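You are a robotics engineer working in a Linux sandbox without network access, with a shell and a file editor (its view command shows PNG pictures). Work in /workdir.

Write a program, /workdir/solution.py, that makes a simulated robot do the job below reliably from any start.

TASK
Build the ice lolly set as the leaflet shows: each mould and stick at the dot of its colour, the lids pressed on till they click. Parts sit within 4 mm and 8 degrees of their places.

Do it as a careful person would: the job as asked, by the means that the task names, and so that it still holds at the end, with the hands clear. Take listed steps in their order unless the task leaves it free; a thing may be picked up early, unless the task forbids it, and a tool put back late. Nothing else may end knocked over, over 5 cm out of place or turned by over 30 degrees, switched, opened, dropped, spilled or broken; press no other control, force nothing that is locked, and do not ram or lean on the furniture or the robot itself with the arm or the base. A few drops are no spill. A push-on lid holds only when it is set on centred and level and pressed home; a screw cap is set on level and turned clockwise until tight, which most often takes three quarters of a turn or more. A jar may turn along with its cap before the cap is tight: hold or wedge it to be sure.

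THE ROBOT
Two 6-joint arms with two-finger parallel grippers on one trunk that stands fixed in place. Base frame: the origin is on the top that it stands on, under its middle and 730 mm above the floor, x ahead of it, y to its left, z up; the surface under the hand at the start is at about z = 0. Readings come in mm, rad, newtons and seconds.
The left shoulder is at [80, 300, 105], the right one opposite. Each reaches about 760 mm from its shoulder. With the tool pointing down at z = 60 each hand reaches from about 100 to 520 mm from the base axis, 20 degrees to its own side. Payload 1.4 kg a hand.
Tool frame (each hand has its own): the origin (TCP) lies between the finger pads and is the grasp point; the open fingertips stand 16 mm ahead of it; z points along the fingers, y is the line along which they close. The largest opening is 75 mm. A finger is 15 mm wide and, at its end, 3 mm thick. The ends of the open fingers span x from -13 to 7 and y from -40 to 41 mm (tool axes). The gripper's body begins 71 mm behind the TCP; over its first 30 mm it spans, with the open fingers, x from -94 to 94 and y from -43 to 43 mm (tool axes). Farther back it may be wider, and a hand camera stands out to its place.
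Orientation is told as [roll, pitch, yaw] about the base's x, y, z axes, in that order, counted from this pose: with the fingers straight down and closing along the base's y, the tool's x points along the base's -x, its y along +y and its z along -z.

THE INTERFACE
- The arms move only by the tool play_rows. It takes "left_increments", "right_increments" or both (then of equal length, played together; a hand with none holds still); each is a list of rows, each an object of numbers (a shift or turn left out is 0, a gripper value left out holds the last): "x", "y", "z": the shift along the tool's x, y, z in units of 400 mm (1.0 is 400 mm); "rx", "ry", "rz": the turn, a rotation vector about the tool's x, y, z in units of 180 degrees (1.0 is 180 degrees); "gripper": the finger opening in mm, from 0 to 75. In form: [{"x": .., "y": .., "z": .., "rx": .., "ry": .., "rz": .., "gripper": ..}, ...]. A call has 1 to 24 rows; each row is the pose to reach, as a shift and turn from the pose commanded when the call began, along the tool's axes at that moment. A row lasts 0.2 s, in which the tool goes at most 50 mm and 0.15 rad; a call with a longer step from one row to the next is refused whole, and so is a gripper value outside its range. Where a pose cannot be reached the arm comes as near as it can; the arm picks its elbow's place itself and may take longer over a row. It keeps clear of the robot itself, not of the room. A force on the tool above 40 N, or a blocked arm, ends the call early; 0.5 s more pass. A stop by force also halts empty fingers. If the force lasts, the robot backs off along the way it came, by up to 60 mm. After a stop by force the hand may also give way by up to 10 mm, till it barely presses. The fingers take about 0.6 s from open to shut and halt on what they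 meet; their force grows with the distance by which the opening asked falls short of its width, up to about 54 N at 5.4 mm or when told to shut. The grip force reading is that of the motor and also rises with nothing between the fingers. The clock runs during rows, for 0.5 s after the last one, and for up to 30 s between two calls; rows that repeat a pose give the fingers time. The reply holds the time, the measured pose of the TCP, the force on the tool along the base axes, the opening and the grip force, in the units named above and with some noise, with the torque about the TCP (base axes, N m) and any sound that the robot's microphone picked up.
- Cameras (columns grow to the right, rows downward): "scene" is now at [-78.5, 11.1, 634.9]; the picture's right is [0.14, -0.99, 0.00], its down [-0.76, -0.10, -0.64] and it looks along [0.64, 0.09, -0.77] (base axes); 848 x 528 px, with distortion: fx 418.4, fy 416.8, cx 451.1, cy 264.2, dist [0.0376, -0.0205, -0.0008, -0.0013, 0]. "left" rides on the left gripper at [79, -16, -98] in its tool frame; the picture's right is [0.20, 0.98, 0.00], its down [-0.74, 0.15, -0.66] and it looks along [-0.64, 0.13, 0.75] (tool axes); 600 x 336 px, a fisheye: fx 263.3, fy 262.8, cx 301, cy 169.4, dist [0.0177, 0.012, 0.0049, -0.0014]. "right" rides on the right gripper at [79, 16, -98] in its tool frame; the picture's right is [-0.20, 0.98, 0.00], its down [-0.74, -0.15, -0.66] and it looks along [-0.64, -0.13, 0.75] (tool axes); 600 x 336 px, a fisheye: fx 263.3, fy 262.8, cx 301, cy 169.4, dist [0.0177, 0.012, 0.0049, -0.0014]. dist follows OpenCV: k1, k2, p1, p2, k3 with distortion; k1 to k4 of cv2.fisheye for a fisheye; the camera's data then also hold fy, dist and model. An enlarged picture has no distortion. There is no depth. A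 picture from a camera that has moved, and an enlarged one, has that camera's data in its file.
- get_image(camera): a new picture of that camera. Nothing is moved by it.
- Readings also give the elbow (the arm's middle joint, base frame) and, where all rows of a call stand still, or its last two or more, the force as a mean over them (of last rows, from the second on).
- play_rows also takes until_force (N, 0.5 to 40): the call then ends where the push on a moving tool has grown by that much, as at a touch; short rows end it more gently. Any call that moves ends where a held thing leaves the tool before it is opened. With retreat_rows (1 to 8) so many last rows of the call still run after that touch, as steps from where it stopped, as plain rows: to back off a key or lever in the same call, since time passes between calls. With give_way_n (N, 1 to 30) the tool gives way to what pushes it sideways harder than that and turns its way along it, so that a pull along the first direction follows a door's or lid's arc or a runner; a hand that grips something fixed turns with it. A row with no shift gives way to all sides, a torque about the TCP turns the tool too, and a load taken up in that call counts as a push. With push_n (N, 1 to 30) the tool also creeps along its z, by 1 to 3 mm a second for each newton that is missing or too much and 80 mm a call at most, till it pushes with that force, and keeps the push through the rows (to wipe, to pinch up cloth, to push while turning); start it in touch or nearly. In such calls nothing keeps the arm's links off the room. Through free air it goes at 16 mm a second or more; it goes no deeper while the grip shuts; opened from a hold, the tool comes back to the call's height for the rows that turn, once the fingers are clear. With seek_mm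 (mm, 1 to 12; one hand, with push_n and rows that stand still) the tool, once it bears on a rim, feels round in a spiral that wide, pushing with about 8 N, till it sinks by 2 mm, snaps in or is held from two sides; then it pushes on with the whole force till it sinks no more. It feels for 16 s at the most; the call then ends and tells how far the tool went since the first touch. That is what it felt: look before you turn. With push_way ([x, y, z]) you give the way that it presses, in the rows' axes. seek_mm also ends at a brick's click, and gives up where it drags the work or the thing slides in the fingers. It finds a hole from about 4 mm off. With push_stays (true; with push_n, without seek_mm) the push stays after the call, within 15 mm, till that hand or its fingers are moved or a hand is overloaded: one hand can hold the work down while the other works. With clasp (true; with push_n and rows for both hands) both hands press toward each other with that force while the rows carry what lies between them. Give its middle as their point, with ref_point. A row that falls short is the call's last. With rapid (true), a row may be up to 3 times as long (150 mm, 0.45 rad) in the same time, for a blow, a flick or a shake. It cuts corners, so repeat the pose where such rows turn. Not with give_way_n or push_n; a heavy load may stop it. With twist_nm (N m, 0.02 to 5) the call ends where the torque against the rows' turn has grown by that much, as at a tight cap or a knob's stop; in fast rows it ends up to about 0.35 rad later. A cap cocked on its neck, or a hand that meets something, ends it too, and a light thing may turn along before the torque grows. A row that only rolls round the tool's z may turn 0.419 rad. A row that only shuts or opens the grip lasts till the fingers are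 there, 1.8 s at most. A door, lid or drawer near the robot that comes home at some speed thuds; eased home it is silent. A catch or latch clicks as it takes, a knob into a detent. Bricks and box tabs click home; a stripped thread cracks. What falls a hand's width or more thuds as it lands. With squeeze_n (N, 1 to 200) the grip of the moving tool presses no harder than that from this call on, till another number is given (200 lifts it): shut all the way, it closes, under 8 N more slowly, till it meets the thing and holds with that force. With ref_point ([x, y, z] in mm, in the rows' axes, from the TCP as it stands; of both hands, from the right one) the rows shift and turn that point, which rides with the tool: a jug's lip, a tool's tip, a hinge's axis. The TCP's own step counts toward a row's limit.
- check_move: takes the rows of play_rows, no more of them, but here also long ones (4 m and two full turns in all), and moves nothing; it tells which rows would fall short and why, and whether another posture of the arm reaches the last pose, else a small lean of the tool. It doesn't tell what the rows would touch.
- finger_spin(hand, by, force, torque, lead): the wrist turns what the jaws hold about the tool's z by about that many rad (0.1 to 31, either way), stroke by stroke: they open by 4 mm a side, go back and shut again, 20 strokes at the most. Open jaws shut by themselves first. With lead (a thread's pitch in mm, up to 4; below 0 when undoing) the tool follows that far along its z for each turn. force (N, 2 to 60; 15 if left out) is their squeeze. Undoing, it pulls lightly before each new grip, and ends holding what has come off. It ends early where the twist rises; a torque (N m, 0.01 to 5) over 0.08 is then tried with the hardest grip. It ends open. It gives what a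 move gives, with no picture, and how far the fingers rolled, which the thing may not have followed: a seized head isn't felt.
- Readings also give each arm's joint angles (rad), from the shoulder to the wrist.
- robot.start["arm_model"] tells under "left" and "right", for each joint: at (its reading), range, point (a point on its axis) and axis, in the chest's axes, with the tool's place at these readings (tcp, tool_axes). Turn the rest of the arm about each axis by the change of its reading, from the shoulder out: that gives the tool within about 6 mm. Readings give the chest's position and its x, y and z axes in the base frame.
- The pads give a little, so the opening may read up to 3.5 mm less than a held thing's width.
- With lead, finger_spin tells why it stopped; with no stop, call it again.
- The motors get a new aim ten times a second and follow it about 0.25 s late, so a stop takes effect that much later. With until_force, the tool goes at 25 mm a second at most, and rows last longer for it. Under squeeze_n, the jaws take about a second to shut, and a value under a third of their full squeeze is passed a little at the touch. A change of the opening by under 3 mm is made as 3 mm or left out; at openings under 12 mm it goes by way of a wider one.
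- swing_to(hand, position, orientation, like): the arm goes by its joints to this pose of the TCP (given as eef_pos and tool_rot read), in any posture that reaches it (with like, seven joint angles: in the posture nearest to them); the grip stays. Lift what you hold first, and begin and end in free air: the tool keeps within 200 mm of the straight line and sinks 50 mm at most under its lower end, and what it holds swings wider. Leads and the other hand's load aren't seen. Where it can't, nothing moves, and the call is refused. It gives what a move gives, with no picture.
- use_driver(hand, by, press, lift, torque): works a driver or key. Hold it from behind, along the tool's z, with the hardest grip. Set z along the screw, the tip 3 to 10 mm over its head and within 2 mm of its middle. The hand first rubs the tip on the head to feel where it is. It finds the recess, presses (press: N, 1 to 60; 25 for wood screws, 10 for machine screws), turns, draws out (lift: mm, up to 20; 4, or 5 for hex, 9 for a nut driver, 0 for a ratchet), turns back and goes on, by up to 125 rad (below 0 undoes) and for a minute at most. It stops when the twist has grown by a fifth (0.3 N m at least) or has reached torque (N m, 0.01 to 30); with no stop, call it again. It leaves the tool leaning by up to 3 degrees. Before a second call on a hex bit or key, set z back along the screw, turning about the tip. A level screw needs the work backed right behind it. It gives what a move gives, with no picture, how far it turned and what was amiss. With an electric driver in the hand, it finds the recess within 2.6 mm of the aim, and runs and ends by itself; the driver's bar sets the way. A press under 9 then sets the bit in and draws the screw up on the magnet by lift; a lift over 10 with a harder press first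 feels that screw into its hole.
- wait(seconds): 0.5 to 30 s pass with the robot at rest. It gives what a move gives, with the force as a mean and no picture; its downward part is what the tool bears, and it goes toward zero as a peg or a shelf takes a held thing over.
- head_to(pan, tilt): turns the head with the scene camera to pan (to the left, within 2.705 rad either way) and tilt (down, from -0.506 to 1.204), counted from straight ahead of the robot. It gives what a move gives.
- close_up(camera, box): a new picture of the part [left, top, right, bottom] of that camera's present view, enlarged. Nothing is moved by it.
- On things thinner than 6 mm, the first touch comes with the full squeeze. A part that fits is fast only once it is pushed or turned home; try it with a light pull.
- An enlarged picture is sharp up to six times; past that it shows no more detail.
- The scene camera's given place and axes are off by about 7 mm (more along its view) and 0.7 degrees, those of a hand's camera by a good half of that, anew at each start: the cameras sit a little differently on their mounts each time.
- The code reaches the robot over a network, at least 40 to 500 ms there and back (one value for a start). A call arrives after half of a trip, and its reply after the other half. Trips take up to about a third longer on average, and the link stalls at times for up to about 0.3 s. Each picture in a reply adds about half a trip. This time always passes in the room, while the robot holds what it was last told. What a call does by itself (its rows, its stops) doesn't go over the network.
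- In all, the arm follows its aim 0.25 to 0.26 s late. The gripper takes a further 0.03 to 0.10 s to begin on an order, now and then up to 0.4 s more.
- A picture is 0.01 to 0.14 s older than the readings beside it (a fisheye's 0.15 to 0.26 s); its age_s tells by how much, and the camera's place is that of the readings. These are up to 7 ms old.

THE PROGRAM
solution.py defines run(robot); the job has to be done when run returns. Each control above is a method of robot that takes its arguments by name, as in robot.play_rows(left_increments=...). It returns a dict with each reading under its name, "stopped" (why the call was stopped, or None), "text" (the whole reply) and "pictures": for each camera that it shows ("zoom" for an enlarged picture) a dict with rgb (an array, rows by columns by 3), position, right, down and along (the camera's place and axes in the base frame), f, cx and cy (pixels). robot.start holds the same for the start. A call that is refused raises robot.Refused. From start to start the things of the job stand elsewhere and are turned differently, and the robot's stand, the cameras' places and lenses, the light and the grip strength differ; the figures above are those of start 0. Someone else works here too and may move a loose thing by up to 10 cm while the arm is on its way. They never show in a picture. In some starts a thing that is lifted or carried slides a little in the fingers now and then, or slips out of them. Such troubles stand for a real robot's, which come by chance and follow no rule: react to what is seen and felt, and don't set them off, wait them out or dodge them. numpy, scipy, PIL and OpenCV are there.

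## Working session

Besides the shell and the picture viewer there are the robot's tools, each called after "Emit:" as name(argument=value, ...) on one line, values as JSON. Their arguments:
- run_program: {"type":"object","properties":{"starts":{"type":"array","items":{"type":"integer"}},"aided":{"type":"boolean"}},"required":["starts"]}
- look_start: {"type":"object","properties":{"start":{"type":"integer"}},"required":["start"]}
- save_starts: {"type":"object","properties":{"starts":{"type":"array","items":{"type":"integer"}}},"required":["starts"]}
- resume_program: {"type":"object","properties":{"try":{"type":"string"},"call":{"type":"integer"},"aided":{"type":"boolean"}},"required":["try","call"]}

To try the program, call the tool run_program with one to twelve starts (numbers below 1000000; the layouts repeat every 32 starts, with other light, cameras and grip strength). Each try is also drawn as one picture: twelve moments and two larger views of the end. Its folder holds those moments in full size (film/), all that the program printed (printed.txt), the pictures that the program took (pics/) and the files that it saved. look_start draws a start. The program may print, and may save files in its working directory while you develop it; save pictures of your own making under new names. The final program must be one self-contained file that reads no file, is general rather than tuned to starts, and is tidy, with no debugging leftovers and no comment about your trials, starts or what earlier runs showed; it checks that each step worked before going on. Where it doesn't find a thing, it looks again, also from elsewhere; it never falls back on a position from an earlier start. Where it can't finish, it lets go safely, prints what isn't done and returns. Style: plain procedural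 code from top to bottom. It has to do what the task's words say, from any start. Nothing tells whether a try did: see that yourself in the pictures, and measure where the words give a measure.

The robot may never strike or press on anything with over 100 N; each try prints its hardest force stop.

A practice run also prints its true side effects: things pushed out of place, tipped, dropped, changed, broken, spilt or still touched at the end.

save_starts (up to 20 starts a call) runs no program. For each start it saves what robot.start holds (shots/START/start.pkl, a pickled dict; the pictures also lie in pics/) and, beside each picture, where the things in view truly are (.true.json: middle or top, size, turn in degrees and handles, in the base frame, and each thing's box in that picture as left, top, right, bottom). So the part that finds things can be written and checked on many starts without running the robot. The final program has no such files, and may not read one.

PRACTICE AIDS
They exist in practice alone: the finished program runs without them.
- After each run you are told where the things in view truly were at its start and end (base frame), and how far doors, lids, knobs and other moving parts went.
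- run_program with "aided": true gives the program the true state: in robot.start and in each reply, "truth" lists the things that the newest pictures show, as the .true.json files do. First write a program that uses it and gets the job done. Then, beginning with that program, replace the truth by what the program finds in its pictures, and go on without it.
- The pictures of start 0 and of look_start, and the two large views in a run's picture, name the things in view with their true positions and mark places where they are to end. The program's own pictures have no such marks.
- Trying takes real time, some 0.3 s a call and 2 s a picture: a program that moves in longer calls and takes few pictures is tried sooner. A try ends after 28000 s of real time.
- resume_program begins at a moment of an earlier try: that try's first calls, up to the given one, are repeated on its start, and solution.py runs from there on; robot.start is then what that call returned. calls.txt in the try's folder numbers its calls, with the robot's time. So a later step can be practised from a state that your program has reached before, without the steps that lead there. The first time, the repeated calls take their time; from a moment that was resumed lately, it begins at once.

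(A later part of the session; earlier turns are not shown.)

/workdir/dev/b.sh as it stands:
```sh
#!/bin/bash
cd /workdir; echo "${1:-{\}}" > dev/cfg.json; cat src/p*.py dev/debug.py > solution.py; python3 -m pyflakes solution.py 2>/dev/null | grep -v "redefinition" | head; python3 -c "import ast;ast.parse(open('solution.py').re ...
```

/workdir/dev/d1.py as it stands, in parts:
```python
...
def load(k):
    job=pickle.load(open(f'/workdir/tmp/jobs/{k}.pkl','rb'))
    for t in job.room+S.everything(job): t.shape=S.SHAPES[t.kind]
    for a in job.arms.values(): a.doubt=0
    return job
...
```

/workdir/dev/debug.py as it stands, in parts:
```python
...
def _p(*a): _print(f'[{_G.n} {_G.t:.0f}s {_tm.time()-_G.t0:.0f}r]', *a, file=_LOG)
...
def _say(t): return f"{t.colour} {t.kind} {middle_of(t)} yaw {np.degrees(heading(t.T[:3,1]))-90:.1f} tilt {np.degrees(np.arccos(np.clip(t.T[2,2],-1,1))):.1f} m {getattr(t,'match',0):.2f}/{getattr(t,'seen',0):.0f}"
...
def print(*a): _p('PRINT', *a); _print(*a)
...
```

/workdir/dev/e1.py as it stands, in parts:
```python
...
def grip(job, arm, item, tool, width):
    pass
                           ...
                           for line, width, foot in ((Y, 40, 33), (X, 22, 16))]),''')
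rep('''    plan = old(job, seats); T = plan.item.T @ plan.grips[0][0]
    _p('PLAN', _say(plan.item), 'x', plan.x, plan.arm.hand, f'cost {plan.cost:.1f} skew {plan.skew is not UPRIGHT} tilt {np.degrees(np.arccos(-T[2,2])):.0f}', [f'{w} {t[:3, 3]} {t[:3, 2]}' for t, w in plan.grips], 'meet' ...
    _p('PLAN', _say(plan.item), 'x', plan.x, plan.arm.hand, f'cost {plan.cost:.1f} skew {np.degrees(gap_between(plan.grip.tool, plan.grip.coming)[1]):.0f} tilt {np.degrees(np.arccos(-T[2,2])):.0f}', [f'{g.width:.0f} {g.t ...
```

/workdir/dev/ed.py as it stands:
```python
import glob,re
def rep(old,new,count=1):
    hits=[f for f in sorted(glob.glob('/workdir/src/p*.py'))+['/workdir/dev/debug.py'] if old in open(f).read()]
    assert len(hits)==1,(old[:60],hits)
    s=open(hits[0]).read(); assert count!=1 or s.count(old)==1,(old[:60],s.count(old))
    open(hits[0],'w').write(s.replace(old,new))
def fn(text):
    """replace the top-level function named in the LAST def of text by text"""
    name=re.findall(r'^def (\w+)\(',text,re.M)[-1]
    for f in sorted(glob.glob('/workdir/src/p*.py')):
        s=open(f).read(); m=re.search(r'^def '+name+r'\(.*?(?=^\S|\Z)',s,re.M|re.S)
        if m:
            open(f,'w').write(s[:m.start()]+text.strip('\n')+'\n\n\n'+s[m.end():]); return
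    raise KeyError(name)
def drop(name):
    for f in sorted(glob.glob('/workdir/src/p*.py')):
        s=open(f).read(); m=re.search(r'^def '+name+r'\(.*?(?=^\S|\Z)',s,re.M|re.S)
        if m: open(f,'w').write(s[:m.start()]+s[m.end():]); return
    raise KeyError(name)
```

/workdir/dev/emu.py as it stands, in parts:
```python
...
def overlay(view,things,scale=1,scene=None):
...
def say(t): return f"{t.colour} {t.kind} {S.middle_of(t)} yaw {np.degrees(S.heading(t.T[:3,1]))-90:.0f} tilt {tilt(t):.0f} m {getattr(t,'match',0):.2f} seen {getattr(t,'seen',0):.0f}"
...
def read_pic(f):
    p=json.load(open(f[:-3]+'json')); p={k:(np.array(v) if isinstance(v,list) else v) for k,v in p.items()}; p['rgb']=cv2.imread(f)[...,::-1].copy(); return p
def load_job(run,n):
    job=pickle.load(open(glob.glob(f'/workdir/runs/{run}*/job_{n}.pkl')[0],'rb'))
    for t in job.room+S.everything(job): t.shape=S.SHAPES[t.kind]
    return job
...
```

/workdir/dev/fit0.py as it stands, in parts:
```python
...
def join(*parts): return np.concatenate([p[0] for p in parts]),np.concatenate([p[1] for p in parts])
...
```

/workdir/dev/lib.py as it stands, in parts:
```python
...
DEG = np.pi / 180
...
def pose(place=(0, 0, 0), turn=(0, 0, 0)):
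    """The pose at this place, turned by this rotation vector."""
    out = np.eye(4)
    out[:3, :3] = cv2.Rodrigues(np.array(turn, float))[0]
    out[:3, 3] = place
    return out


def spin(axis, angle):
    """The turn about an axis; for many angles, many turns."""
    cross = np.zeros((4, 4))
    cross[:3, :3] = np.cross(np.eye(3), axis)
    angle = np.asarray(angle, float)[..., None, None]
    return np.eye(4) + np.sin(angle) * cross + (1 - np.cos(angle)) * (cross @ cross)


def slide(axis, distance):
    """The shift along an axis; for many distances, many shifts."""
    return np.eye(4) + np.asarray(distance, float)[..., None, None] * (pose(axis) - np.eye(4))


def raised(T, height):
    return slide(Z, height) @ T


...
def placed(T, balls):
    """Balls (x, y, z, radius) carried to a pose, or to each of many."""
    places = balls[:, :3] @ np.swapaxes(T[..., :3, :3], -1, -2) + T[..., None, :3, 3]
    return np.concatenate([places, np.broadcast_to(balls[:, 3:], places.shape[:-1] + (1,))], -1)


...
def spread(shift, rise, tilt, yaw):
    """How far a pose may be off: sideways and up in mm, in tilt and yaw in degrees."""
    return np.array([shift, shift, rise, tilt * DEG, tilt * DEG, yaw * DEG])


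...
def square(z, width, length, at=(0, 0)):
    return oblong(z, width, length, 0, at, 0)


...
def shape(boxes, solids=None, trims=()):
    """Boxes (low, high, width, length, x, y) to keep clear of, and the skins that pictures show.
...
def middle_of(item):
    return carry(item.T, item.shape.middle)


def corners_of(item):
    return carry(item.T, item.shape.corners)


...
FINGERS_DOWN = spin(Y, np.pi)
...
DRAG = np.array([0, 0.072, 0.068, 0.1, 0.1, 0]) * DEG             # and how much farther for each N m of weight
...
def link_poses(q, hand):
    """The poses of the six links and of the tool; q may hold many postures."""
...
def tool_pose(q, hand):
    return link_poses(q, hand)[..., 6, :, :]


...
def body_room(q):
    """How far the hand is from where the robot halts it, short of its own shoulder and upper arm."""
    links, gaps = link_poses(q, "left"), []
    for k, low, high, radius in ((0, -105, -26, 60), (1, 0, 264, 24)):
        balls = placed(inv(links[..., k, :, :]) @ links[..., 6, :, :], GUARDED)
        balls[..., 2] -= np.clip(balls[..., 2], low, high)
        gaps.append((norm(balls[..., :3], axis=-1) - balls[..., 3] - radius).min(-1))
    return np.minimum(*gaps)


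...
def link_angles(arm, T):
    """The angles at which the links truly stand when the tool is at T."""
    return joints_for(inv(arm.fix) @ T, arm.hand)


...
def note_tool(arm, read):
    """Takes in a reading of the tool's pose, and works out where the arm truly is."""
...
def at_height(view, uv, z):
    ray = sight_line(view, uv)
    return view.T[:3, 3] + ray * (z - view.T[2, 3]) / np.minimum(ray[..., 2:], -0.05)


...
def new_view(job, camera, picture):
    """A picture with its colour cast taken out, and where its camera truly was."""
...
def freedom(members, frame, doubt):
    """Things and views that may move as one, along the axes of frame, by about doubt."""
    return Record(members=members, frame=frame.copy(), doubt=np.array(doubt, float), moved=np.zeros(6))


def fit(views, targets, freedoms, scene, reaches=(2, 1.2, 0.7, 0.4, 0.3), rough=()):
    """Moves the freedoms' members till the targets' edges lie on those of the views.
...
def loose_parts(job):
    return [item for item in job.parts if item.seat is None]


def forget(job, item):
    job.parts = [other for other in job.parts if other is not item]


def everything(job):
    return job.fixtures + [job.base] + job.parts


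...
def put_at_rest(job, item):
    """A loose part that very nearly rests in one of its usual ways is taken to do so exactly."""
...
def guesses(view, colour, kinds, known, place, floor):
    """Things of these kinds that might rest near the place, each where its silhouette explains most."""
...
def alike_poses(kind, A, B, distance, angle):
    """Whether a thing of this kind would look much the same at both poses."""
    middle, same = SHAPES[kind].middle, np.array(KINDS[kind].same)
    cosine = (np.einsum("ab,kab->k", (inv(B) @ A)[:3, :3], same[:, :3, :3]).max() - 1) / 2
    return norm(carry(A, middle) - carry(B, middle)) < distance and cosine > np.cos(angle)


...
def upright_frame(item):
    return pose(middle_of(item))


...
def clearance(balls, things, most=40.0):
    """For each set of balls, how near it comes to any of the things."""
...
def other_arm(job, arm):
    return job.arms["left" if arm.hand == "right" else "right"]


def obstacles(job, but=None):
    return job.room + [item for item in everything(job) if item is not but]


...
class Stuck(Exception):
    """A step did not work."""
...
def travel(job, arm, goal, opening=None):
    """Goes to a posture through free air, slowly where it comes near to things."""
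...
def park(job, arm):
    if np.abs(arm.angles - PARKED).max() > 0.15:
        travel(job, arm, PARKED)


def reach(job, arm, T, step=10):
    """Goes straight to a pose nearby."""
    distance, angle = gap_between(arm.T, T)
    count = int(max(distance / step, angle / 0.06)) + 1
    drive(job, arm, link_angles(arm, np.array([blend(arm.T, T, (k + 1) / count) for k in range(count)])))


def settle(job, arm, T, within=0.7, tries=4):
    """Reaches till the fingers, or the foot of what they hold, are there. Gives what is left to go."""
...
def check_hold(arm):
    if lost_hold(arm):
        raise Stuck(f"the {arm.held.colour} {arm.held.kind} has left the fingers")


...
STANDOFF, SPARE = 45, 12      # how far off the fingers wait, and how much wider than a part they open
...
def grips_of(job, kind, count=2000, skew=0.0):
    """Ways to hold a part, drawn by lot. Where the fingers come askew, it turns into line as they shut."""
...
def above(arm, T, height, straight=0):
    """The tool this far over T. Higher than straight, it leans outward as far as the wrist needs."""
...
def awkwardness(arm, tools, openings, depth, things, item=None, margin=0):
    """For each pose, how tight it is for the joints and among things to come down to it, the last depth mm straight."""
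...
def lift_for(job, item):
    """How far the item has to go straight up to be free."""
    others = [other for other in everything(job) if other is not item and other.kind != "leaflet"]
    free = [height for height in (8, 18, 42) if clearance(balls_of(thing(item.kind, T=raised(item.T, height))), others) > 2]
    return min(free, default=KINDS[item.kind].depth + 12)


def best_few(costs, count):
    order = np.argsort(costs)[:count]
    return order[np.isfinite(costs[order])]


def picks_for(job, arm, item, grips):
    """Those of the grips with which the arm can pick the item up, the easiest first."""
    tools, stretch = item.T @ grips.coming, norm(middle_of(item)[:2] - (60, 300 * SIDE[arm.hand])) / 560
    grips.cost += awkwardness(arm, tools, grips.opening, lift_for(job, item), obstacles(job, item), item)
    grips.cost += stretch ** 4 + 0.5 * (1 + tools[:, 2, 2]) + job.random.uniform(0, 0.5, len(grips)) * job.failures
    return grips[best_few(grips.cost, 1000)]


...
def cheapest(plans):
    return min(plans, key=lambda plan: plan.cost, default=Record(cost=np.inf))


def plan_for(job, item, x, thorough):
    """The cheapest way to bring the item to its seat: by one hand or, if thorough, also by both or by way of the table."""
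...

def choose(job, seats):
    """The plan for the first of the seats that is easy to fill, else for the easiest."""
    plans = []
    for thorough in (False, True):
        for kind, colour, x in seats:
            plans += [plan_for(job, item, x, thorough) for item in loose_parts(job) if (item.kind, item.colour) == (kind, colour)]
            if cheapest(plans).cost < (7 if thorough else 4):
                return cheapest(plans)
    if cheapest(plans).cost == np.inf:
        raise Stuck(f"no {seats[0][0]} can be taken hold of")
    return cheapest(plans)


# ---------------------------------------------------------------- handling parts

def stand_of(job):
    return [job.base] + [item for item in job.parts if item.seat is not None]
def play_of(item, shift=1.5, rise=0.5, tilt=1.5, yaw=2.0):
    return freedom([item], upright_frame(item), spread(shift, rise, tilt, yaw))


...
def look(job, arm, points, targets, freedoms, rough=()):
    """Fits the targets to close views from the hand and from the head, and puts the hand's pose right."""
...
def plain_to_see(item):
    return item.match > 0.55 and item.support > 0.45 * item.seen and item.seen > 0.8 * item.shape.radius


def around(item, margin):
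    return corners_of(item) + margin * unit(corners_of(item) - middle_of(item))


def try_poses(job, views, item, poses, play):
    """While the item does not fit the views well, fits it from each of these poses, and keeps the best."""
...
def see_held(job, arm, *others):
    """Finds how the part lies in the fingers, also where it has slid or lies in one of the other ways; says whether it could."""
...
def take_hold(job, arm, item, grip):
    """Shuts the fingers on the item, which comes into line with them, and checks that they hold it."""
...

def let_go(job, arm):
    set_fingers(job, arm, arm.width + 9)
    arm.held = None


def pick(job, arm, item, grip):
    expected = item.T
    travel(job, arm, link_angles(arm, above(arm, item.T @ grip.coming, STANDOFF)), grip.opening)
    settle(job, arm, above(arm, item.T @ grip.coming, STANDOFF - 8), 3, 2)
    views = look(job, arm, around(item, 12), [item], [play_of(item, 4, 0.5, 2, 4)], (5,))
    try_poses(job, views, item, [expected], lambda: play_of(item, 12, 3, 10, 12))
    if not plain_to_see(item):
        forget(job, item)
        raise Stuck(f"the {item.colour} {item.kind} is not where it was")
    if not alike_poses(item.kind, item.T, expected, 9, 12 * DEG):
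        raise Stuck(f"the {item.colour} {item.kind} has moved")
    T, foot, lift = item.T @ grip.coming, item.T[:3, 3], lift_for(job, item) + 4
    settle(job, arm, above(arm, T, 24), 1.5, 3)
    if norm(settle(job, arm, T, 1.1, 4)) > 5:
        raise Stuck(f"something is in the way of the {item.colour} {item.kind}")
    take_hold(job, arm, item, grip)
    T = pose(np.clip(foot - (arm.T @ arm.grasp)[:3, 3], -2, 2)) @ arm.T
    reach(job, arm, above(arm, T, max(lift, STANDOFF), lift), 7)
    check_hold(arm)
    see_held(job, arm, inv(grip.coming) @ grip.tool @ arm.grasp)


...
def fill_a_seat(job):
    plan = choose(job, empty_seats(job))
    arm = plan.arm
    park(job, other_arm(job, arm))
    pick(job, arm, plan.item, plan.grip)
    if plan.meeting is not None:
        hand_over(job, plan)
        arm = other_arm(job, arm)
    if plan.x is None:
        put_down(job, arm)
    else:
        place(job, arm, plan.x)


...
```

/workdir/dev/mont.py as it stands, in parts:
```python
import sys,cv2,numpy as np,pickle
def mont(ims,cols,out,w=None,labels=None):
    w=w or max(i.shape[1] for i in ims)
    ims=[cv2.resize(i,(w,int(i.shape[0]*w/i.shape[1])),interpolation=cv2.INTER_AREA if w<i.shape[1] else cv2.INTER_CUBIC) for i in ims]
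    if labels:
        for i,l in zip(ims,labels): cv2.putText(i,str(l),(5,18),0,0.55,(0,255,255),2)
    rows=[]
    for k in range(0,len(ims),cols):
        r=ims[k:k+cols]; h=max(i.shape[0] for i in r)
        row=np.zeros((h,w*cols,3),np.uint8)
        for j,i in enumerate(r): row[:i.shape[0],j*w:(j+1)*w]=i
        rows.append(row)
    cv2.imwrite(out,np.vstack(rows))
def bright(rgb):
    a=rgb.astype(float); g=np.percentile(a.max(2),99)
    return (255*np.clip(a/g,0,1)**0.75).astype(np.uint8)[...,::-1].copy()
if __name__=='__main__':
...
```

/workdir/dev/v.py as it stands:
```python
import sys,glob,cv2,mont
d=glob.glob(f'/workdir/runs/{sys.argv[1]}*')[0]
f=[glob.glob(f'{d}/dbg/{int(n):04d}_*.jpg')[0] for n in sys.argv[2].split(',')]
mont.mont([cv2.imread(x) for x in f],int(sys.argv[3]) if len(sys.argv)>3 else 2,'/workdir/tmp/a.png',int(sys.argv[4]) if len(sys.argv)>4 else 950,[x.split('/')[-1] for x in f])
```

```bash
cd /workdir/dev; cat > d4.py <<'EOF'
from emu import *
from scipy.optimize import minimize
import re
o=pickle.load(open('/workdir/runs/038_start1/probe.pkl','rb'))
print(''.join('.' if t.startswith('every') else 'a' if 'another' in t else 'X' for q,t in o[:150]))
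print([ (round(float(S.body_room(q))),re.findall(r'short by ([\d.]+)',t)) for q,t in o[:20]])
o+=pickle.load(open('/workdir/runs/037_start1/probe.pkl','rb'))
q=np.array([a for a,t in o]); ok=np.array([t.startswith('every') for a,t in o]); bad=np.array(['no clear' in t and 'body' in t for a,t in o])
q,ok=q[ok|bad],ok[ok|bad]; print(len(q),ok.sum())
b=S.body_room(q)
for lo in range(-20,30,5): m=(b>=lo)&(b<lo+5); print(lo,m.sum(),ok[m].mean().round(2))
L=S.link_poses(q,'left')
M=[np.linalg.inv(L[:,k])@L[:,6] for k in (0,1)]
def model(x):
    balls=x[:-7].reshape(-1,4); g=[]
    for m,(lo,hi,r,dx) in zip(M,((-105,x[-7],x[-6],0),(x[-5],264,x[-4],x[-3]))):
        p=S.placed(m,balls); p[...,2]-=np.clip(p[...,2],lo,hi); p[...,0]-=dx
        g.append(np.linalg.norm(p[...,:3],axis=-1)-p[...,3]-r)
    p=S.placed(M[1],balls); g.append(np.linalg.norm(p[...,:3],axis=-1)-p[...,3]-x[-2])
    return np.concatenate(g,1)
def loss(x,s):
    g=model(x); g=-s*np.log(np.exp(-g/s).sum(1)); return np.log1p(np.minimum(np.logaddexp(0,np.where(ok,-g,g)/s),50)).sum()*s+1e-4*((x-x0)**2).sum()
for x0 in (np.r_[-47,0,-48,85,87,-17,-111,36,0,0,0,25,-26,60,0,24,0,30,0.],np.r_[-44,0,-76,70,87,-17,-111,36,0,30,0,20,0,-30,0,20,-26,60,0,24,0,40,0.],np.r_[-44,0,-76,60,87,-17,-111,36,0,30,0,20,0,-30,0,20,-20,40,-50,30,-20,-40,-50,30,-26,60,0,24,0,40,0.]):
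    x=x0
    for s in (4,2,1): x=minimize(loss,x,args=(s,),method='L-BFGS-B').x
    g=model(x).min(1); print(x[:-7].reshape(-1,4),x[-7:],'errors',((g>0)!=ok).sum(),np.sort(g[ok])[:8],np.sort(g[~ok])[::-1][:10])
EOF
python3 d4.py
```

```text
XXXXXXXXXXXXXXXXXXXXXXXXXXXXXXXXXXXXXXXXXXXXXXXXXXXXXXXXXXXXXXXXXXXXXXXXXXXXXXXXXXXXXXXXXXXXXXXXXXXXXXXXXXXXXXXXXXXXXXXXXXXXXXXXXXXXXXXXXXXXXXXXXXXXXX
[(4, ['28.0']), (3, ['41.0']), (3, ['38.0']), (3, ['43.0']), (4, ['24.0']), (2, ['43.0']), (3, ['43.0']), (1, ['44.0']), (1, ['42.0']), (1, ['47.0']), (1, ['50.0']), (0, ['53.0']), (1, ['50.0']), (0, ['43.0']), (1, ['51.0']), (0, ['47.0']), (0, ['51.0']), (-1, ['31.0']), (-1, ['31.0']), (-1, ['32.0'])]
1578 985
-20 133 0.26
-15 153 0.41
-10 140 0.54
-5 276 0.36
0 161 0.76
5 147 0.9
10 132 0.96
15 133 0.98
20 17 0.94
25 10 1.0
[[ -28.5   -0.8  -46.4   91.3]
 [  89.4  -20.9 -105.    48.8]
 [  36.5   -3.5   74.   -21.2]] [-30.1  31.4 -26.7  44.3 -47.6  11.2   0. ] errors 116 [-10.7  -9.6  -8.2  -8.   -7.9  -7.   -6.6  -6.6] [117.4  44.9  31.4  25.1  24.1  22.9  22.   20.6  20.2  19. ]
[[  34.2   58.6 -167.8   31.4]
 [  94.2  -21.  -105.    30.5]
 [  -9.2   35.4  -21.7   37.2]
 [  -4.5  -21.3  -42.8   51.7]] [  0.5  43.6 -30.5  59.5 -48.8  25.6   0. ] errors 90 [-9.6 -8.6 -8.3 -5.  -4.9 -3.9 -3.5 -3.4] [112.5  43.4  40.1  29.5  28.7  24.2  23.8  22.9  22.5  22.3]
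[[ -43.9    0.2  -76.1   59.7]
 [  93.4  -21.1 -106.2   38. ]
 [  33.1   26.5   35.1   -8.6]
 [ -64.9  -64.2   56.2   -2.1]
 [  -0.9   52.2  -25.5   30.4]
 [  -4.   -21.6  -42.7   59.3]] [  5.5  34.8 -24.8  52.1 -47.7  17.7   0. ] errors 80 [-9.  -6.3 -5.  -3.7 -3.6 -3.3 -3.2 -3.2] [110.6  44.8  35.4  32.   29.8  24.5  23.5  21.9  20.9  20.1]
```

```bash
cd /workdir/dev; cat > e3.py <<'EOF'
from ed import *
rep("((0, -105, -26, 60), (1, 0, 264, 24))","((0, -105, -26, 66), (1, 0, 264, 30))")
rep('''def choose(job, seats):''','''def plan_dragging(job, item, count=10000):
    """Plans for drawing the item over the table, under the shut fingers, to where it is easy to pick up."""
    yaw, tilt, swing, way, far = job.random.uniform((-np.pi, -0.9, -0.6, -np.pi, 30), (np.pi, 0.9, 0.6, np.pi, 120), (count, 5)).T
    tools = spin(Z, yaw) @ spin(Y, tilt) @ spin(X, swing) @ FINGERS_DOWN
    tips = placed(tools, np.c_[square(16, 10, 6, (2, 0)), np.zeros(4)])[..., :3]
    tools[:, :3, 3] = np.r_[middle_of(item)[:2], corners_of(item)[:, 2].max()] - tips[np.arange(count), tips[..., 2].argmin(1)]
    shifts = np.array([spin(Z, way) @ slide(X, share * far) @ spin(Z, -way) for share in (0, 0.25, 0.5, 0.75, 1)])
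    things, lying, plans = obstacles(job, item), item.T, []
    free = clearance(placed(raised(shifts @ lying, 4), item.shape.balls), things)
    for arm in job.arms.values():
        costs, ends = np.where(free[1:].min(0) > min(free[0, 0], 2), -far / 100, np.inf), shifts[-1] @ lying
        for shift in shifts[::2]:
            some = np.isfinite(costs)
            costs[some] += awkwardness(arm, shift[some] @ tools[some], np.zeros(some.sum()), 8, things) / 3
        for k in best_few(costs, 10):
            item.T = ends[k]
            after = min(picks_for(job, one, item, grips_of(job, item.kind)).cost.min(initial=8) for one in job.arms.values())
            plans.append(Record(cost=7 + (costs[k] + after) / 2, item=item, arm=arm, touch=inv(lying) @ tools[k],
                                shift=shifts[-1, k]))
        item.T = lying
    return plans


def choose(job, seats):''')
fn('''
def choose(job, seats):
    """The plan for the first of the seats that is easy to fill, else for the easiest."""
    wanted = [(item, x) for kind, colour, x in seats for item in loose_parts(job) if (item.kind, item.colour) == (kind, colour)]
    plans = []
    for thorough in (False, True):
        for item, x in wanted:
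            plans.append(plan_for(job, item, x, thorough))
            if cheapest(plans).cost < (7 if thorough else 4):
                return cheapest(plans)
    if wanted and cheapest(plans).cost > 10:
        plans += plan_dragging(job, wanted[job.failures % len(wanted)][0])
    if cheapest(plans).cost == np.inf:
        raise Stuck(f"no {seats[0][0]} can be taken hold of")
    return cheapest(plans)
''')
rep('''def pick(job, arm, item, grip):''','''def come_to(job, arm, item, tool, opening):
    """Takes the hand to just over a pose in the item's axes, after a close look at the item."""
    expected = item.T
    travel(job, arm, link_angles(arm, above(arm, item.T @ tool, STANDOFF)), opening)
    settle(job, arm, above(arm, item.T @ tool, STANDOFF - 8), 3, 2)
    views = look(job, arm, around(item, 12), [item], [play_of(item, 4, 0.5, 2, 4)], (5,))
    try_poses(job, views, item, [expected], lambda: play_of(item, 12, 3, 10, 12))
    if not plain_to_see(item):
        forget(job, item)
        raise Stuck(f"the {item.colour} {item.kind} is not where it was")
    if not alike_poses(item.kind, item.T, expected, 9, 12 * DEG):
        raise Stuck(f"the {item.colour} {item.kind} has moved")
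    settle(job, arm, above(arm, item.T @ tool, 24), 1.5, 3)


def leave(job, arm, item, T):
    """Takes the hand off the item, and sees whether it lies at T."""
    reach(job, arm, above(arm, arm.T, STANDOFF))
    item.T, item.shifts = T, item.shifts + 1
    put_at_rest(job, item)
    look(job, arm, around(item, 25), [item], [play_of(item, 4, 0.5, 2, 4)])
    if not plain_to_see(item):
        forget(job, item)


def drag(job, arm, item, touch, shift):
    come_to(job, arm, item, touch, 0)
    T = item.T @ touch
    settle(job, arm, raised(T, 5), 1.2, 3)
    reach(job, arm, raised(T, -5), 4)
    reach(job, arm, shift @ raised(T, -5), 5)
    leave(job, arm, item, shift @ item.T)


def pick(job, arm, item, grip):''')
fn('''
def pick(job, arm, item, grip):
    come_to(job, arm, item, grip.coming, grip.opening)
    foot, lift = item.T[:3, 3], lift_for(job, item) + 4
    if norm(settle(job, arm, item.T @ grip.coming, 1.1, 4)) > 5:
        raise Stuck(f"something is in the way of the {item.colour} {item.kind}")
    take_hold(job, arm, item, grip)
    T = pose(np.clip(foot - (arm.T @ arm.grasp)[:3, 3], -2, 2)) @ arm.T
    reach(job, arm, above(arm, T, max(lift, STANDOFF), lift), 7)
    check_hold(arm)
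    see_held(job, arm, inv(grip.coming) @ grip.tool @ arm.grasp)
''')
rep('''    let_go(job, arm)
    reach(job, arm, above(arm, arm.T, STANDOFF))
    item.T, item.shifts = T, item.shifts + 1
    put_at_rest(job, item)
    look(job, arm, around(item, 25), [item], [play_of(item, 4, 0.5, 2, 4)])
    if not plain_to_see(item):
        forget(job, item)
''','''    let_go(job, arm)
    leave(job, arm, item, T)
''')
rep('''    park(job, other_arm(job, arm))
    pick(''','''    park(job, other_arm(job, arm))
    if hasattr(plan, "shift"):
        return drag(job, arm, plan.item, plan.touch, plan.shift)
    pick(''')
rep('''    plan = old(job, seats); T = plan''','''    plan = old(job, seats)
    if hasattr(plan, 'shift'): _p('PLAN DRAG', _say(plan.item), plan.arm.hand, plan.cost, plan.shift[:2, 3], (plan.item.T @ plan.touch)[:3, 2] * 100); return plan
    T = plan''')
EOF
python3 e3.py; cat > d5.py <<'EOF'
from emu import *
job=load_job('036_start1',557)
item=[t for t in S.loose_parts(job) if t.kind=='lid'][0]; print(say(item))
t0=time.time()
for p in S.plan_dragging(job,item):
    T=item.T@p.touch; q=S.link_angles(p.arm,T); print(p.arm.hand,round(p.cost,1),p.shift[:2,3],np.round(T[:3,2]*100),np.round(q*100),S.body_room(q-p.arm.zero).round())
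print(time.time()-t0)
EOF
python3 d5.py
```

```text
white lid [154.7 316.    7.5] yaw -218 tilt 0 m 1.00 seen 164
right 8.6 [ 20.8 -63.6] [-29.  75. -59.] [127.  95. 105.  32.  53.  -0.] 266.0
right 8.3 [ 11.4 -98.6] [  5.  69. -72.] [136.  94.  98.  45.  10. -35.] 253.0
right 8.6 [ 15.4 -68.7] [ -5.  69. -72.] [132.  97.  93.  50.  22. -46.] 243.0
right 11.0 [ -7.1 -36.1] [ -7.  74. -66.] [131.  91. 109.  33.  27. -40.] 263.0
right 8.6 [ 23.1 -70.3] [  7.  68. -73.] [137.  94.  97.  47.   7. -42.] 253.0
right 8.4 [-22.6 -75.5] [-36.  70. -62.] [129.  99.  93.  48.  57.  40.] 270.0
right 11.0 [  0.7 -43.5] [  1.  70. -71.] [134.  94.  99.  44.  16. -48.] 254.0
right 8.3 [  -8.2 -101.2] [ 16.  61. -77.] [138.  99.  86.  61.  -4. -72.] 252.0
right 11.3 [ 22.5 -27.2] [-27.  69. -67.] [131. 101.  86.  54.  47.  22.] 249.0
right 11.4 [  7.6 -30.4] [ -0.  75. -67.] [138.  88. 113.  30.  15.  -1.] 273.0
2.76712703704834
```

```bash
cd /workdir/dev; ./b.sh '{"resume":"/workdir/runs/036_start1/job_557.pkl","until":"stick"}'
```

```text
{"resume":"/workdir/runs/036_start1/job_557.pkl","until":"stick"}
```

Emit:
resume_program(try="036_start1", call=557)

```text
start 1: the program ran to its end; ended at 971 s after 230 calls; force stops 0; side effects: none; picture: runs/039_start1/film.png
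truly, at the start (base frame, mm): lolly stand base middle [331.0, 42.0, 13.0], turned -79.0 degrees; end frame middle [370.0, -266.0, 43.0], turned 0.0 degrees; end frame middle [435.0, -266.0, 43.0], turned 0.0 degrees; mould deck middle [340.0, -170.0, 24.0], turned 0.0 degrees; lolly mould middle [360.0, 466.0, 38.0], turned -90.0 degrees; lolly stick middle [393.0, 344.0, 58.0], turned 0.0 degrees; lolly mould middle [527.0, 409.0, 38.0], turned -147.0 degrees; lolly stick middle [287.0, 344.0, 58.0], turned 0.0 degrees; lolly mould middle [280.0, 500.0, 38.0], turned -67.0 degrees; lolly stick middle [449.0, 344.0, 58.0], turned 0.0 degrees; lolly mould middle [394.0, 418.0, 47.0], turned 0.0 degrees; lolly stick middle [341.0, 344.0, 58.0], turned 0.0 degrees; lolly mould middle [233.0, 489.0, 11.0], turned -89.0 degrees; lolly stick middle [233.0, 344.0, 58.0], turned 0.0 degrees; lolly filler middle [281.0, -351.0, 32.0], turned 62.0 degrees; drip lid middle [282.0, 291.0, 17.0], turned -12.0 degrees
truly, at the end (base frame, mm): lolly stand base middle [331.0, 42.0, 13.0], turned -79.0 degrees; end frame middle [305.0, 171.0, 46.0], turned 101.0 degrees; end frame middle [357.0, -88.0, 46.0], turned 101.0 degrees; mould deck middle [332.0, 41.0, 65.0], turned -79.0 degrees; lolly mould middle [313.0, 140.0, 50.0], turned -79.0 degrees; lolly stick middle [395.0, 344.0, 58.0], turned 0.0 degrees; lolly mould middle [320.0, 101.0, 50.0], turned 101.0 degrees; lolly stick middle [287.0, 344.0, 58.0], turned 0.0 degrees; lolly mould middle [328.0, 60.0, 50.0], turned -79.0 degrees; lolly stick middle [449.0, 344.0, 58.0], turned 0.0 degrees; lolly mould middle [336.0, 21.0, 50.0], turned -79.0 degrees; lolly stick middle [341.0, 344.0, 58.0], turned 0.0 degrees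; lolly mould middle [343.0, -18.0, 50.0], turned -79.0 degrees; lolly stick middle [233.0, 344.0, 58.0], turned 0.0 degrees; lolly filler middle [281.0, -351.0, 32.0], turned 62.0 degrees; drip lid middle [320.0, 101.0, 89.0], turned 102.0 degrees
Trying again: the right arm was stopped: out of reach
Trying again: the white lid is not where it was
Trying again: the white lid has moved
Trying again: the white lid is not where it was
Trying again: the right arm cannot reach that far
seated 13 calls 787 real 299
```

```bash
cd /workdir; cut -c1-220 runs/039_start1/log.txt | head -50
```

```text
[558 0s 6r] PLAN DRAG white lid [154.7 316.    7.5] yaw -218.0 tilt 0.0 m 1.00/164 right 7.966631864386667 [-18.8 -93.3] [  0.8  70.3 -71.1]
[558 0s 6r]     route left 34 gaps 35 35 80 [ 0.  -0.6  1.2  1.4  0.   0. ]
[559 613s 8r]     route right 98 gaps 77 -6 -6 [ 1.3  0.9  0.9  0.6  0.2 -0.5]
[562 622s 13r]     settle (3, 2) x 1 z 68.6 left [0.5 0.6 1.7] 0.4deg F [-1.  -5.2 -0.2]
[564 622s 14r]   look come_to hand [ 1.7  1.  -2.7  0.1 -0.1 -0. ] | [-0.5 -0.8  0.5 -0.3  0.9  0.1] | lid 0.98/318
[566 624s 15r]     settle (1.5, 3) x 2 z 56.1 left [0.9 0.3 0.1] 0.1deg F [0.3 4.  0.2]
[569 627s 16r]     settle (1.2, 3) x 3 z 37.1 left [ 1.  -0.2 -1.3] 0.1deg F [-1.3 -2.7 -0.5]
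[570 628s 17r]    TEXT ["right hand out of reach, approached as far as the arm can: row 2 (row 2: the arm would meet the robot's body; short by 4.0 mm and 0.0 rad)"]
[571 628s 17r] PRINT Trying again: the right arm was stopped: out of reach
[573 631s 18r]     route right 97 gaps -6 -6 77 [ 0.  -0.6  1.2  1.4  0.   0. ]
[576 640s 28r] PLAN DRAG white lid [154.2 315.2   8. ] yaw -217.9 tilt 1.0 m 0.98/318 right 7.568027221232989 [  34.6 -114.2] [  1.6  68.3 -73.1]
[576 640s 28r]     route right 97 gaps 77 -2 -2 [ 1.3  1.   0.8  0.7  0.1 -0.4]
[579 654s 34r]     settle (3, 2) x 1 z 69.8 left [ 0.  -0.2 -1.3] 0.1deg F [-2.4 -6.8 -1.3]
[581 654s 35r]   look come_to hand [ 1.8 -0.3 -4.3  0.  -0.   0.1] | [-0.1 -0.2  0.5  0.3 -0.2  0.1] | lid 0.97/318
[583 656s 36r]     settle (1.5, 3) x 2 z 57.3 left [-1.4 -0.2  0.5] 0.2deg F [2.4 4.7 0.5]
[586 658s 38r]     settle (1.2, 3) x 3 z 38.3 left [-0.7  0.9  1.9] 0.2deg F [ 0.  -0.2 -1.3]
[591 666s 43r]   look leave hand [-1.5  2.4  2.2  0.   0.1  0.1] | [-0.2  4.4 -0.  -0.4  0.2  1.2] | lid 0.02/445
[591 666s 43r] FORGET leave white lid [188.4 205.2   7.4] yaw -216.7 tilt 0.5 m 0.02/445
[592 666s 44r]     route right 76 gaps 64 50 77 [ 0.  -0.6  1.2  1.4  0.   0. ]
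[596 673s 49r]   stand [ 0.  -0.1  0.  -0.   0.  -0. ] 0.52
[599 673s 51r] survey ('scene',) missing []
[599 673s 51r]     white lid [153.1 311.7  11.4] yaw -216.7 tilt 13.9 m 0.95/135
[599 673s 56r] PLAN DRAG white lid [153.1 311.7  11.4] yaw -216.7 tilt 13.9 m 0.95/135 right 7.461967591182727 [  27.5 -114.7] [  1.3  72.2 -69.2]
[599 673s 56r]     route right 97 gaps 77 -6 -6 [ 1.4  0.9  0.9  0.6  0.1 -0.2]
[602 688s 61r]     settle (3, 2) x 1 z 78.2 left [-0.1 -0.5 -2.1] 0.2deg F [1.2 3.3 0.4]
[604 688s 63r]   look come_to hand [ 3.5  1.8  0.5  0.1 -0.1  0.2] | [ 1.7  1.1  0.2 -5.3  1.5 -2.5] | lid 0.50/377
[604 688s 63r] FORGET come_to white lid [154.9 312.6  12.3] yaw -218.3 tilt 6.0 m 0.51/372
[604 688s 63r] PRINT Trying again: the white lid is not where it was
[606 691s 65r]     route right 95 gaps 9 9 77 [ 0.  -0.6  1.2  1.4  0.   0. ]
[611 699s 71r]   stand [-0. -0.  0. -0.  0. -0.] 0.53
[614 699s 73r] survey ('scene',) missing []
[614 699s 73r]     white lid [153.1 311.7  11.4] yaw -216.7 tilt 13.9 m 0.96/135
[614 699s 78r] PLAN DRAG white lid [153.1 311.7  11.4] yaw -216.7 tilt 13.9 m 0.96/135 right 7.74756076054915 [   3.9 -107. ] [-36.6  68.1 -63.5]
[614 699s 78r]     route right 95 gaps 77 17 17 [1.3 1.  0.6 0.8 0.6 0.3]
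[617 714s 83r]     settle (3, 2) x 1 z 77.7 left [-1.1 -0.8 -3.8] 0.4deg F [0.9 3.5 0.4]
[619 714s 84r]   look come_to hand [ 0.2  0.2 -1.7  0.2 -0.1  0.2] | [-0.7 -2.2  0.2 -9.3  4.3 -4.7] | lid 0.55/435
[619 714s 84r] PRINT Trying again: the white lid has moved
[620 715s 85r]     route right 95 gaps 16 16 77 [ 0.  -0.6  1.2  1.4  0.   0. ]
[623 723s 93r] PLAN DRAG white lid [153.4 312.   11.5] yaw -216.4 tilt 0.7 m 0.97/355 right 7.423698572854797 [   5.2 -113.1] [  2.1  79.5 -60.6]
[623 723s 93r]     route right 95 gaps 75 -7 -7 [ 1.3  0.8  1.2  0.3  0.2 -0.4]
[626 736s 99r]     settle (3, 2) x 1 z 72.0 left [-1.2 -0.2 -3.2] 0.3deg F [1.  1.3 2.4]
[628 736s 100r]   look come_to hand [-0.3 -0.6 -0.2  0.  -0.1  0. ] | [ 0.2  0.1 -0.1 -0.3  0.  -0.5] | lid 0.92/312
[629 738s 101r]     settle (1.5, 3) x 1 z 58.9 left [0.5 0.3 1. ] 0.4deg F [-0.4 -1.4  1.6]
[630 738s 101r]     settle (1.2, 3) x 1 z 39.9 left [0.8 0.7 0.5] 0.2deg F [1.1 1.4 2.2]
[635 746s 106r]   look leave hand [-0.5 -1.4 -1.2 -0.1  0.   0.1] | [-2.   0.7  0.   0.2 -0.  -0. ] | lid 0.00/421
[635 746s 106r] FORGET leave white lid [156.8 199.8   7.5] yaw -216.9 tilt 0.2 m 0.00/421
[636 746s 107r]     route right 76 gaps 55 55 77 [ 0.  -0.6  1.2  1.4  0.   0. ]
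[640 753s 112r]   stand [ 0. -0.  0.  0.  0.  0.] 0.52
[643 753s 115r] survey ('scene',) missing []
[643 753s 115r]     white lid [151.9 303.7   7.5] yaw -215.7 tilt 0.0 m 0.71/153
```

```bash
cd /workdir/dev; sed -n '50,200p' ../runs/039_start1/log.txt | cut -c1-200 | grep -v "settle\|route" | head -40; python3 v.py 039 581,604,628,635 2 900
```

```text
[643 753s 115r]     white lid [151.9 303.7   7.5] yaw -215.7 tilt 0.0 m 0.71/153
[643 753s 119r] PLAN DRAG white lid [151.9 303.7   7.5] yaw -215.7 tilt 0.0 m 0.71/153 right 7.710488218490498 [  34.6 -106.9] [ 22.8  59.6 -77. ]
[648 767s 126r]   look come_to hand [-2.1 -4.3 -5.8 -0.  -0.   0. ] | [-0.6 -0.6  0.3 -0.   0.7  0. ] | lid 0.64/239
[648 767s 126r] FORGET come_to white lid [151.3 303.    7.8] yaw -215.7 tilt 0.7 m 0.64/239
[648 767s 126r] PRINT Trying again: the white lid is not where it was
[655 779s 133r]   stand [ 0. -0.  0. -0.  0. -0.] 0.51
[658 779s 136r] survey ('scene',) missing []
[658 779s 136r]     white lid [151.8 303.5   7.5] yaw -215.8 tilt 0.0 m 0.68/149
[658 779s 140r] PLAN DRAG white lid [151.8 303.5   7.5] yaw -215.8 tilt 0.0 m 0.68/149 right 7.593481404108548 [  12.1 -115. ] [-33.2  66.7 -66.7]
[663 793s 147r]   look come_to hand [ 1.9  0.8 -4.1  0.   0.   0.1] | [2.4 3.2 0.6 0.1 0.7 0.2] | lid 0.99/388
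[673 805s 155r]   look leave hand [ 0.2  0.   0.7 -0.   0.   0.1] | [-0.1 -0.8 -0.  -0.3  0.  -0.2] | lid 0.01/433
[673 805s 155r] FORGET leave white lid [166.3 191.    7.5] yaw -215.8 tilt 0.3 m 0.01/433
[678 812s 160r]   stand [-0. -0.  0. -0.  0.  0.] 0.53
[681 812s 163r] survey ('scene',) missing []
[681 812s 163r]     white lid [154.3 287.1  10.6] yaw -35.9 tilt 11.1 m 0.97/237
[681 812s 169r] PLAN DRAG white lid [154.3 287.1  10.6] yaw -35.9 tilt 11.1 m 0.97/237 right 7.207499445580036 [  -4.9 -112.5] [-36.6  71.2 -60. ]
[686 828s 176r]   look come_to hand [ 1.3  1.4 -1.2  0.1 -0.1  0.1] | [-0.8 -1.3  0.1 -5.9  4.4 -4.2] | lid 0.54/425
[686 828s 176r] PRINT Trying again: the right arm cannot reach that far
[690 837s 187r] PLAN DRAG white lid [155.  288.1  10.8] yaw -35.6 tilt 0.7 m 0.96/428 right 7.502974854479052 [ 24.1 -89.2] [  9.5  74.6 -65.9]
[695 852s 194r]   look come_to hand [ 1.3 -0.7 -1.2 -0.1 -0.1  0. ] | [-0.3 -0.3  0.1  0.2 -0.  -0.4] | lid 0.94/382
[702 861s 200r]   look leave hand [-0.5 -0.4 -0.3 -0.   0.   0.1] | [-1.5  0.2 -0.   0.4 -0.7  0.1] | lid 0.01/389
[702 861s 201r] FORGET leave white lid [177.3 198.8   7.5] yaw -35.9 tilt 0.8 m 0.01/389
[707 868s 206r]   stand [-0.  0.  0.  0.  0.  0.] 0.52
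[710 868s 209r] survey ('scene',) missing []
[710 868s 209r]     white lid [156.9 276.7  10.6] yaw -213.1 tilt 11.0 m 0.92/266
[710 868s 216r] PLAN DRAG white lid [156.9 276.7  10.6] yaw -213.1 tilt 11.0 m 0.92/266 right 7.126628655437902 [ -11.5 -117.5] [  3.   58.7 -80.9]
[715 884s 223r]   look come_to hand [ 0.5  1.  -0.7  0.1 -0.2 -0.1] | [ 0.5  1.1  0.2 -0.6  3.5  1.1] | lid 0.70/346
[722 894s 230r]   look leave hand [-0.3 -0.6 -0.3  0.  -0.   0. ] | [-2.3  0.  -0.   0.1 -0.1  0.2] | lid 0.01/486
[722 894s 230r] FORGET leave white lid [143.6 160.3  10.9] yaw -212.3 tilt 8.6 m 0.01/486
[726 900s 235r]   stand [-0. -0.  0. -0.  0. -0.] 0.52
[729 900s 237r] survey ('scene',) missing []
[729 900s 237r]     white lid [155.8 268.1  10.6] yaw -214.4 tilt 10.9 m 0.95/266
[729 900s 240r] PLAN white lid [155.8 268.1  10.6] yaw -214.4 tilt 10.9 m 0.95/266 x None right cost 10.0 skew 4 tilt 37 ['48 [-5.4  0.  21. ] [ 0.6  0.  -0.8]'] 
[734 913s 247r]   look come_to hand [-3.  -3.  -1.   0.2 -0.2  0. ] | [-0.1 -0.3  0.2 -3.7  3.1 -0. ] | lid 0.78/393
[737 917s 249r]     fingers 0 45 -> 47.6 42.0
[740 919s 252r]   look see_held hand [ 0.5  1.6  1.1 -0.  -0.  -0.2] | [-0.3  2.   1.1  3.7  1.   0.4] | lid 0.99/265
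[746 932s 263r]     fingers 57.0 -> 57.7 0.1
[749 934s 265r]   look leave hand [-1.1 -0.7 -2.4  0.  -0.  -0.2] | [-2.8 -0.5  0.3  0.4  0.1 -0.3] | lid 0.99/393
[750 934s 266r] PLAN white lid [176.8  16.    7.8] yaw -226.4 tilt 0.4 m 0.99/393 x -100 left cost 2.3 skew 0 tilt 11 ['48 [ 4.1  0.  20.9] [-0.2  0.  -1. ]'] 
[755 944s 272r]   look come_to hand [ 1.  -0.4 -1.3  0.1 -0.1  0. ] | [-0.4  0.   0.3 -0.6  0.1 -0.2] | lid 0.99/358
```

View /workdir/tmp/a.png

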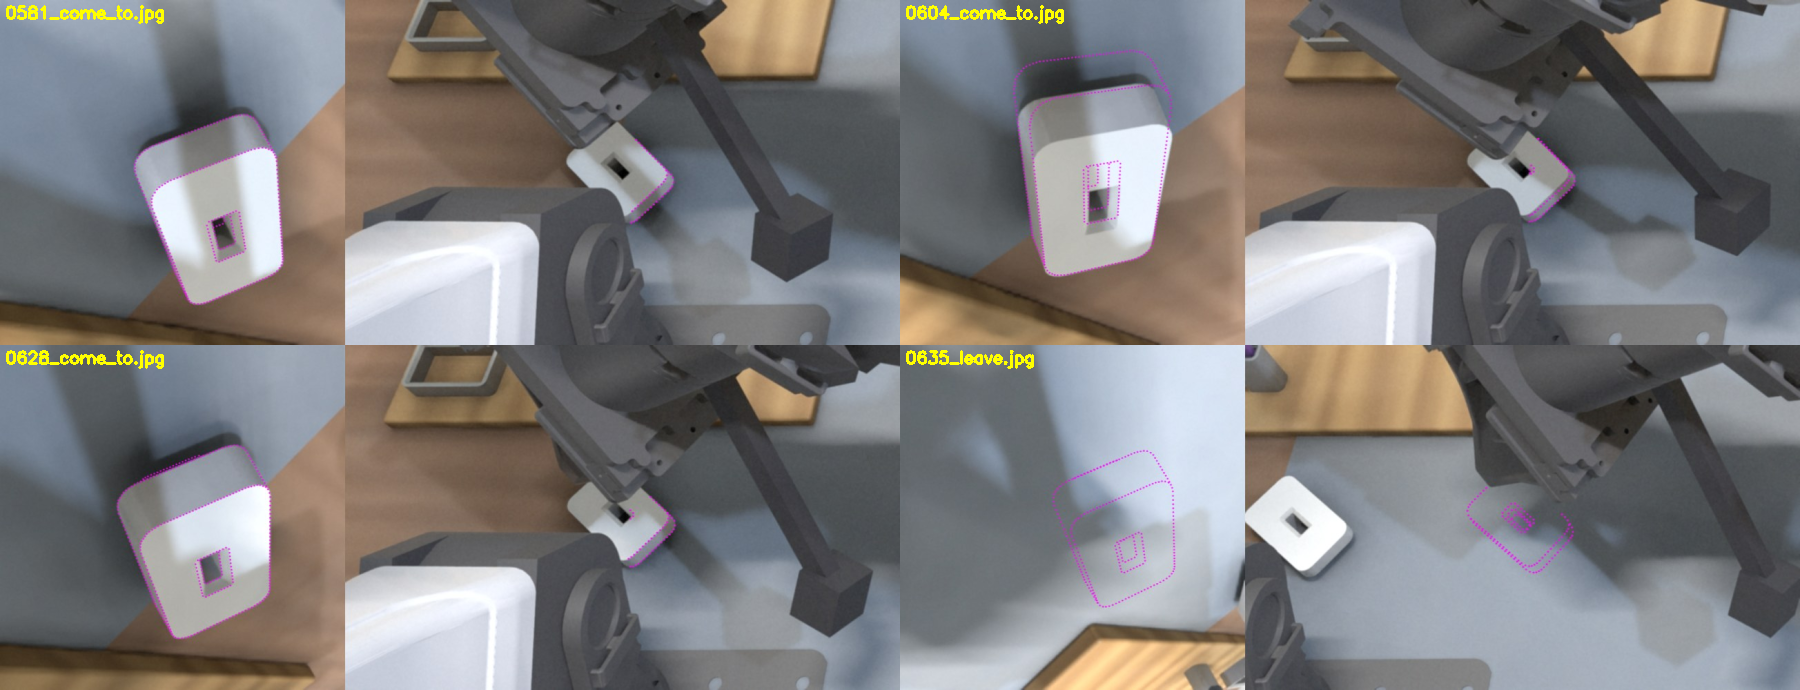

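```bash
cd /workdir/dev; ls ../runs/039_start1/pics | grep png | tr '\n' ' ' | cut -c1-900; ls ../runs/039_start1/*.pkl; sed -n '36,46p' ../runs/039_start1/calls.txt;  grep -n "" ../runs/039_start1/calls.txt | sed -n '590,600p'
```

```text
606_zoom.png 607_scene.png 612_zoom.png 613_zoom.png 626_scene.png 630_zoom.png 631_zoom.png 640_zoom.png 641_zoom.png 642_scene.png 645_scene.png 646_zoom.png 647_zoom.png 648_scene.png 649_zoom.png 653_zoom.png 654_zoom.png 659_scene.png 660_scene.png 661_zoom.png 662_zoom.png 663_scene.png 664_zoom.png 668_zoom.png 669_zoom.png 673_scene.png 677_zoom.png 678_zoom.png 684_zoom.png 685_zoom.png 686_scene.png 689_scene.png 690_zoom.png 691_zoom.png 692_scene.png 693_zoom.png 697_zoom.png 698_zoom.png 703_scene.png 704_scene.png 705_zoom.png 706_zoom.png 707_scene.png 708_zoom.png 712_zoom.png 713_zoom.png 722_zoom.png 723_zoom.png 724_scene.png 727_scene.png 728_zoom.png 729_zoom.png 730_scene.png 731_zoom.png 735_zoom.png 736_zoom.png 740_scene.png 744_zoom.png 745_zoom.png 751_zoom.png 752_zoom.png 753_scene.png 756_scene.png 757_zoom.png 758_zoom.png 759_scene.png 760_zoom.png 764_zoo
../runs/039_start1/job_557.pkl
../runs/039_start1/job_575.pkl
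../runs/039_start1/job_591.pkl
../runs/039_start1/job_608.pkl
../runs/039_start1/job_622.pkl
../runs/039_start1/job_635.pkl
../runs/039_start1/job_652.pkl
../runs/039_start1/job_673.pkl
../runs/039_start1/job_689.pkl
../runs/039_start1/job_702.pkl
../runs/039_start1/job_722.pkl
../runs/039_start1/job_749.pkl
../runs/039_start1/job_787.pkl
36 43.4 s get_image
37 46.4 s play_rows
38 47.5 s wait
39 47.5 s get_image
40 49.8 s play_rows
41 51.0 s wait
42 51.1 s get_image
43 56.2 s play_rows
44 57.2 s wait
45 57.3 s get_image
46 63.3 s play_rows
590:590 666.2 s close_up
591:591 666.3 s close_up
592:592 666.5 s get_image
593:593 672.0 s play_rows
594:594 673.0 s play_rows
595:595 673.0 s get_image
596:596 673.2 s close_up
597:597 673.5 s close_up
598:598 673.6 s get_image
599:599 673.7 s close_up
600:600 683.9 s play_rows
```

```bash
cd /workdir/dev; cat > d6.py <<'EOF'
from emu import *
import mont
ims=[]
for jn,pn in ((591,649),(673,708),(635,664)):
    job=load_job('039_start1',jn)
    for a in job.arms.values(): S.note_tool(a,S.tool_pose(S.PARKED,a.hand))
    view=S.new_view(job,'scene',read_pic(f'/workdir/runs/039_start1/pics/{pn}_zoom.png'))
    place=S.at_height(view,np.array(view.image.shape[1::-1])/2,25)
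    known=S.everything(job)
    for tilt in (0.3,3,15):
        trials=S.guesses(view,'white',['lid'],known,place,5)
        for item in trials:
            S.fit([view],[item],[S.freedom([item],S.upright_frame(item),S.spread(15,8+tilt,tilt,12))],known,(2,1.2,0.7,0.4),(8,5,3))
        trials.sort(key=lambda t:-t.support)
        print(pn,tilt); 
        for t in trials[:3]: print('    ',say(t),round(t.support))
        if tilt<10: ims.append(overlay(view,trials[:1]))
mont.mont(ims,2,'/workdir/tmp/a.png',700)
EOF
python3 d6.py
```

```text
649 0.3
     white lid [151.3 308.8   9.4] yaw -217 tilt 0 m 0.64 seen 135 42
     white lid [153.2 311.2  10.2] yaw -217 tilt 180 m 0.62 seen 135 32
     white lid [139.3 309.3  10. ] yaw 52 tilt 180 m 0.47 seen 135 18
649 3
     white lid [151.4 309.    9.5] yaw -217 tilt 1 m 0.63 seen 131 41
     white lid [139.8 309.9   8.6] yaw 52 tilt 179 m 0.54 seen 153 36
     white lid [153.7 311.8   8.8] yaw -217 tilt 180 m 0.63 seen 137 35
649 15
     white lid [153.9 312.7   9.3] yaw -217 tilt 14 m 0.96 seen 135 131
     white lid [153.6 311.9  14. ] yaw -217 tilt 166 m 0.85 seen 151 104
     white lid [137.9 308.2  13.4] yaw 54 tilt 15 m 0.79 seen 130 75
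708 0.3
     white lid [151.3 303.    8.1] yaw -216 tilt 0 m 0.64 seen 156 73
     white lid [152.1 304.   12. ] yaw -216 tilt 180 m 0.66 seen 155 49
     white lid [139.3 303.1   8.8] yaw 53 tilt 180 m 0.39 seen 169 -6
708 3
     white lid [151.8 303.5   8.2] yaw -216 tilt 2 m 0.68 seen 153 82
     white lid [152.4 304.2  11.7] yaw -216 tilt 179 m 0.67 seen 155 51
     white lid [139.3 303.    8.5] yaw 53 tilt 178 m 0.46 seen 187 17
708 15
     white lid [153.6 306.3   8.8] yaw -215 tilt 14 m 0.95 seen 158 177
     white lid [152.7 305.   15.1] yaw -215 tilt 166 m 0.86 seen 174 124
     white lid [136.  299.7  17.3] yaw 54 tilt 14 m 0.66 seen 162 55
664 0.3
     white lid [151.3 308.8   9.5] yaw -217 tilt 0 m 0.62 seen 135 37
     white lid [153.2 311.2  10.2] yaw -217 tilt 180 m 0.62 seen 135 33
     white lid [139.3 309.3   9.9] yaw 53 tilt 180 m 0.48 seen 135 19
664 3
     white lid [151.2 308.7  10.1] yaw -217 tilt 1 m 0.63 seen 131 43
     white lid [140.  310.1   8.1] yaw 52 tilt 179 m 0.53 seen 155 36
     white lid [153.7 311.7   9.2] yaw -217 tilt 179 m 0.62 seen 135 33
664 15
     white lid [153.7 312.6   9.6] yaw -217 tilt 14 m 0.96 seen 135 131
     white lid [153.7 312.1  13.7] yaw -217 tilt 166 m 0.85 seen 151 104
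     white lid [137.9 308.2  13.3] yaw 54 tilt 15 m 0.79 seen 130 75
```

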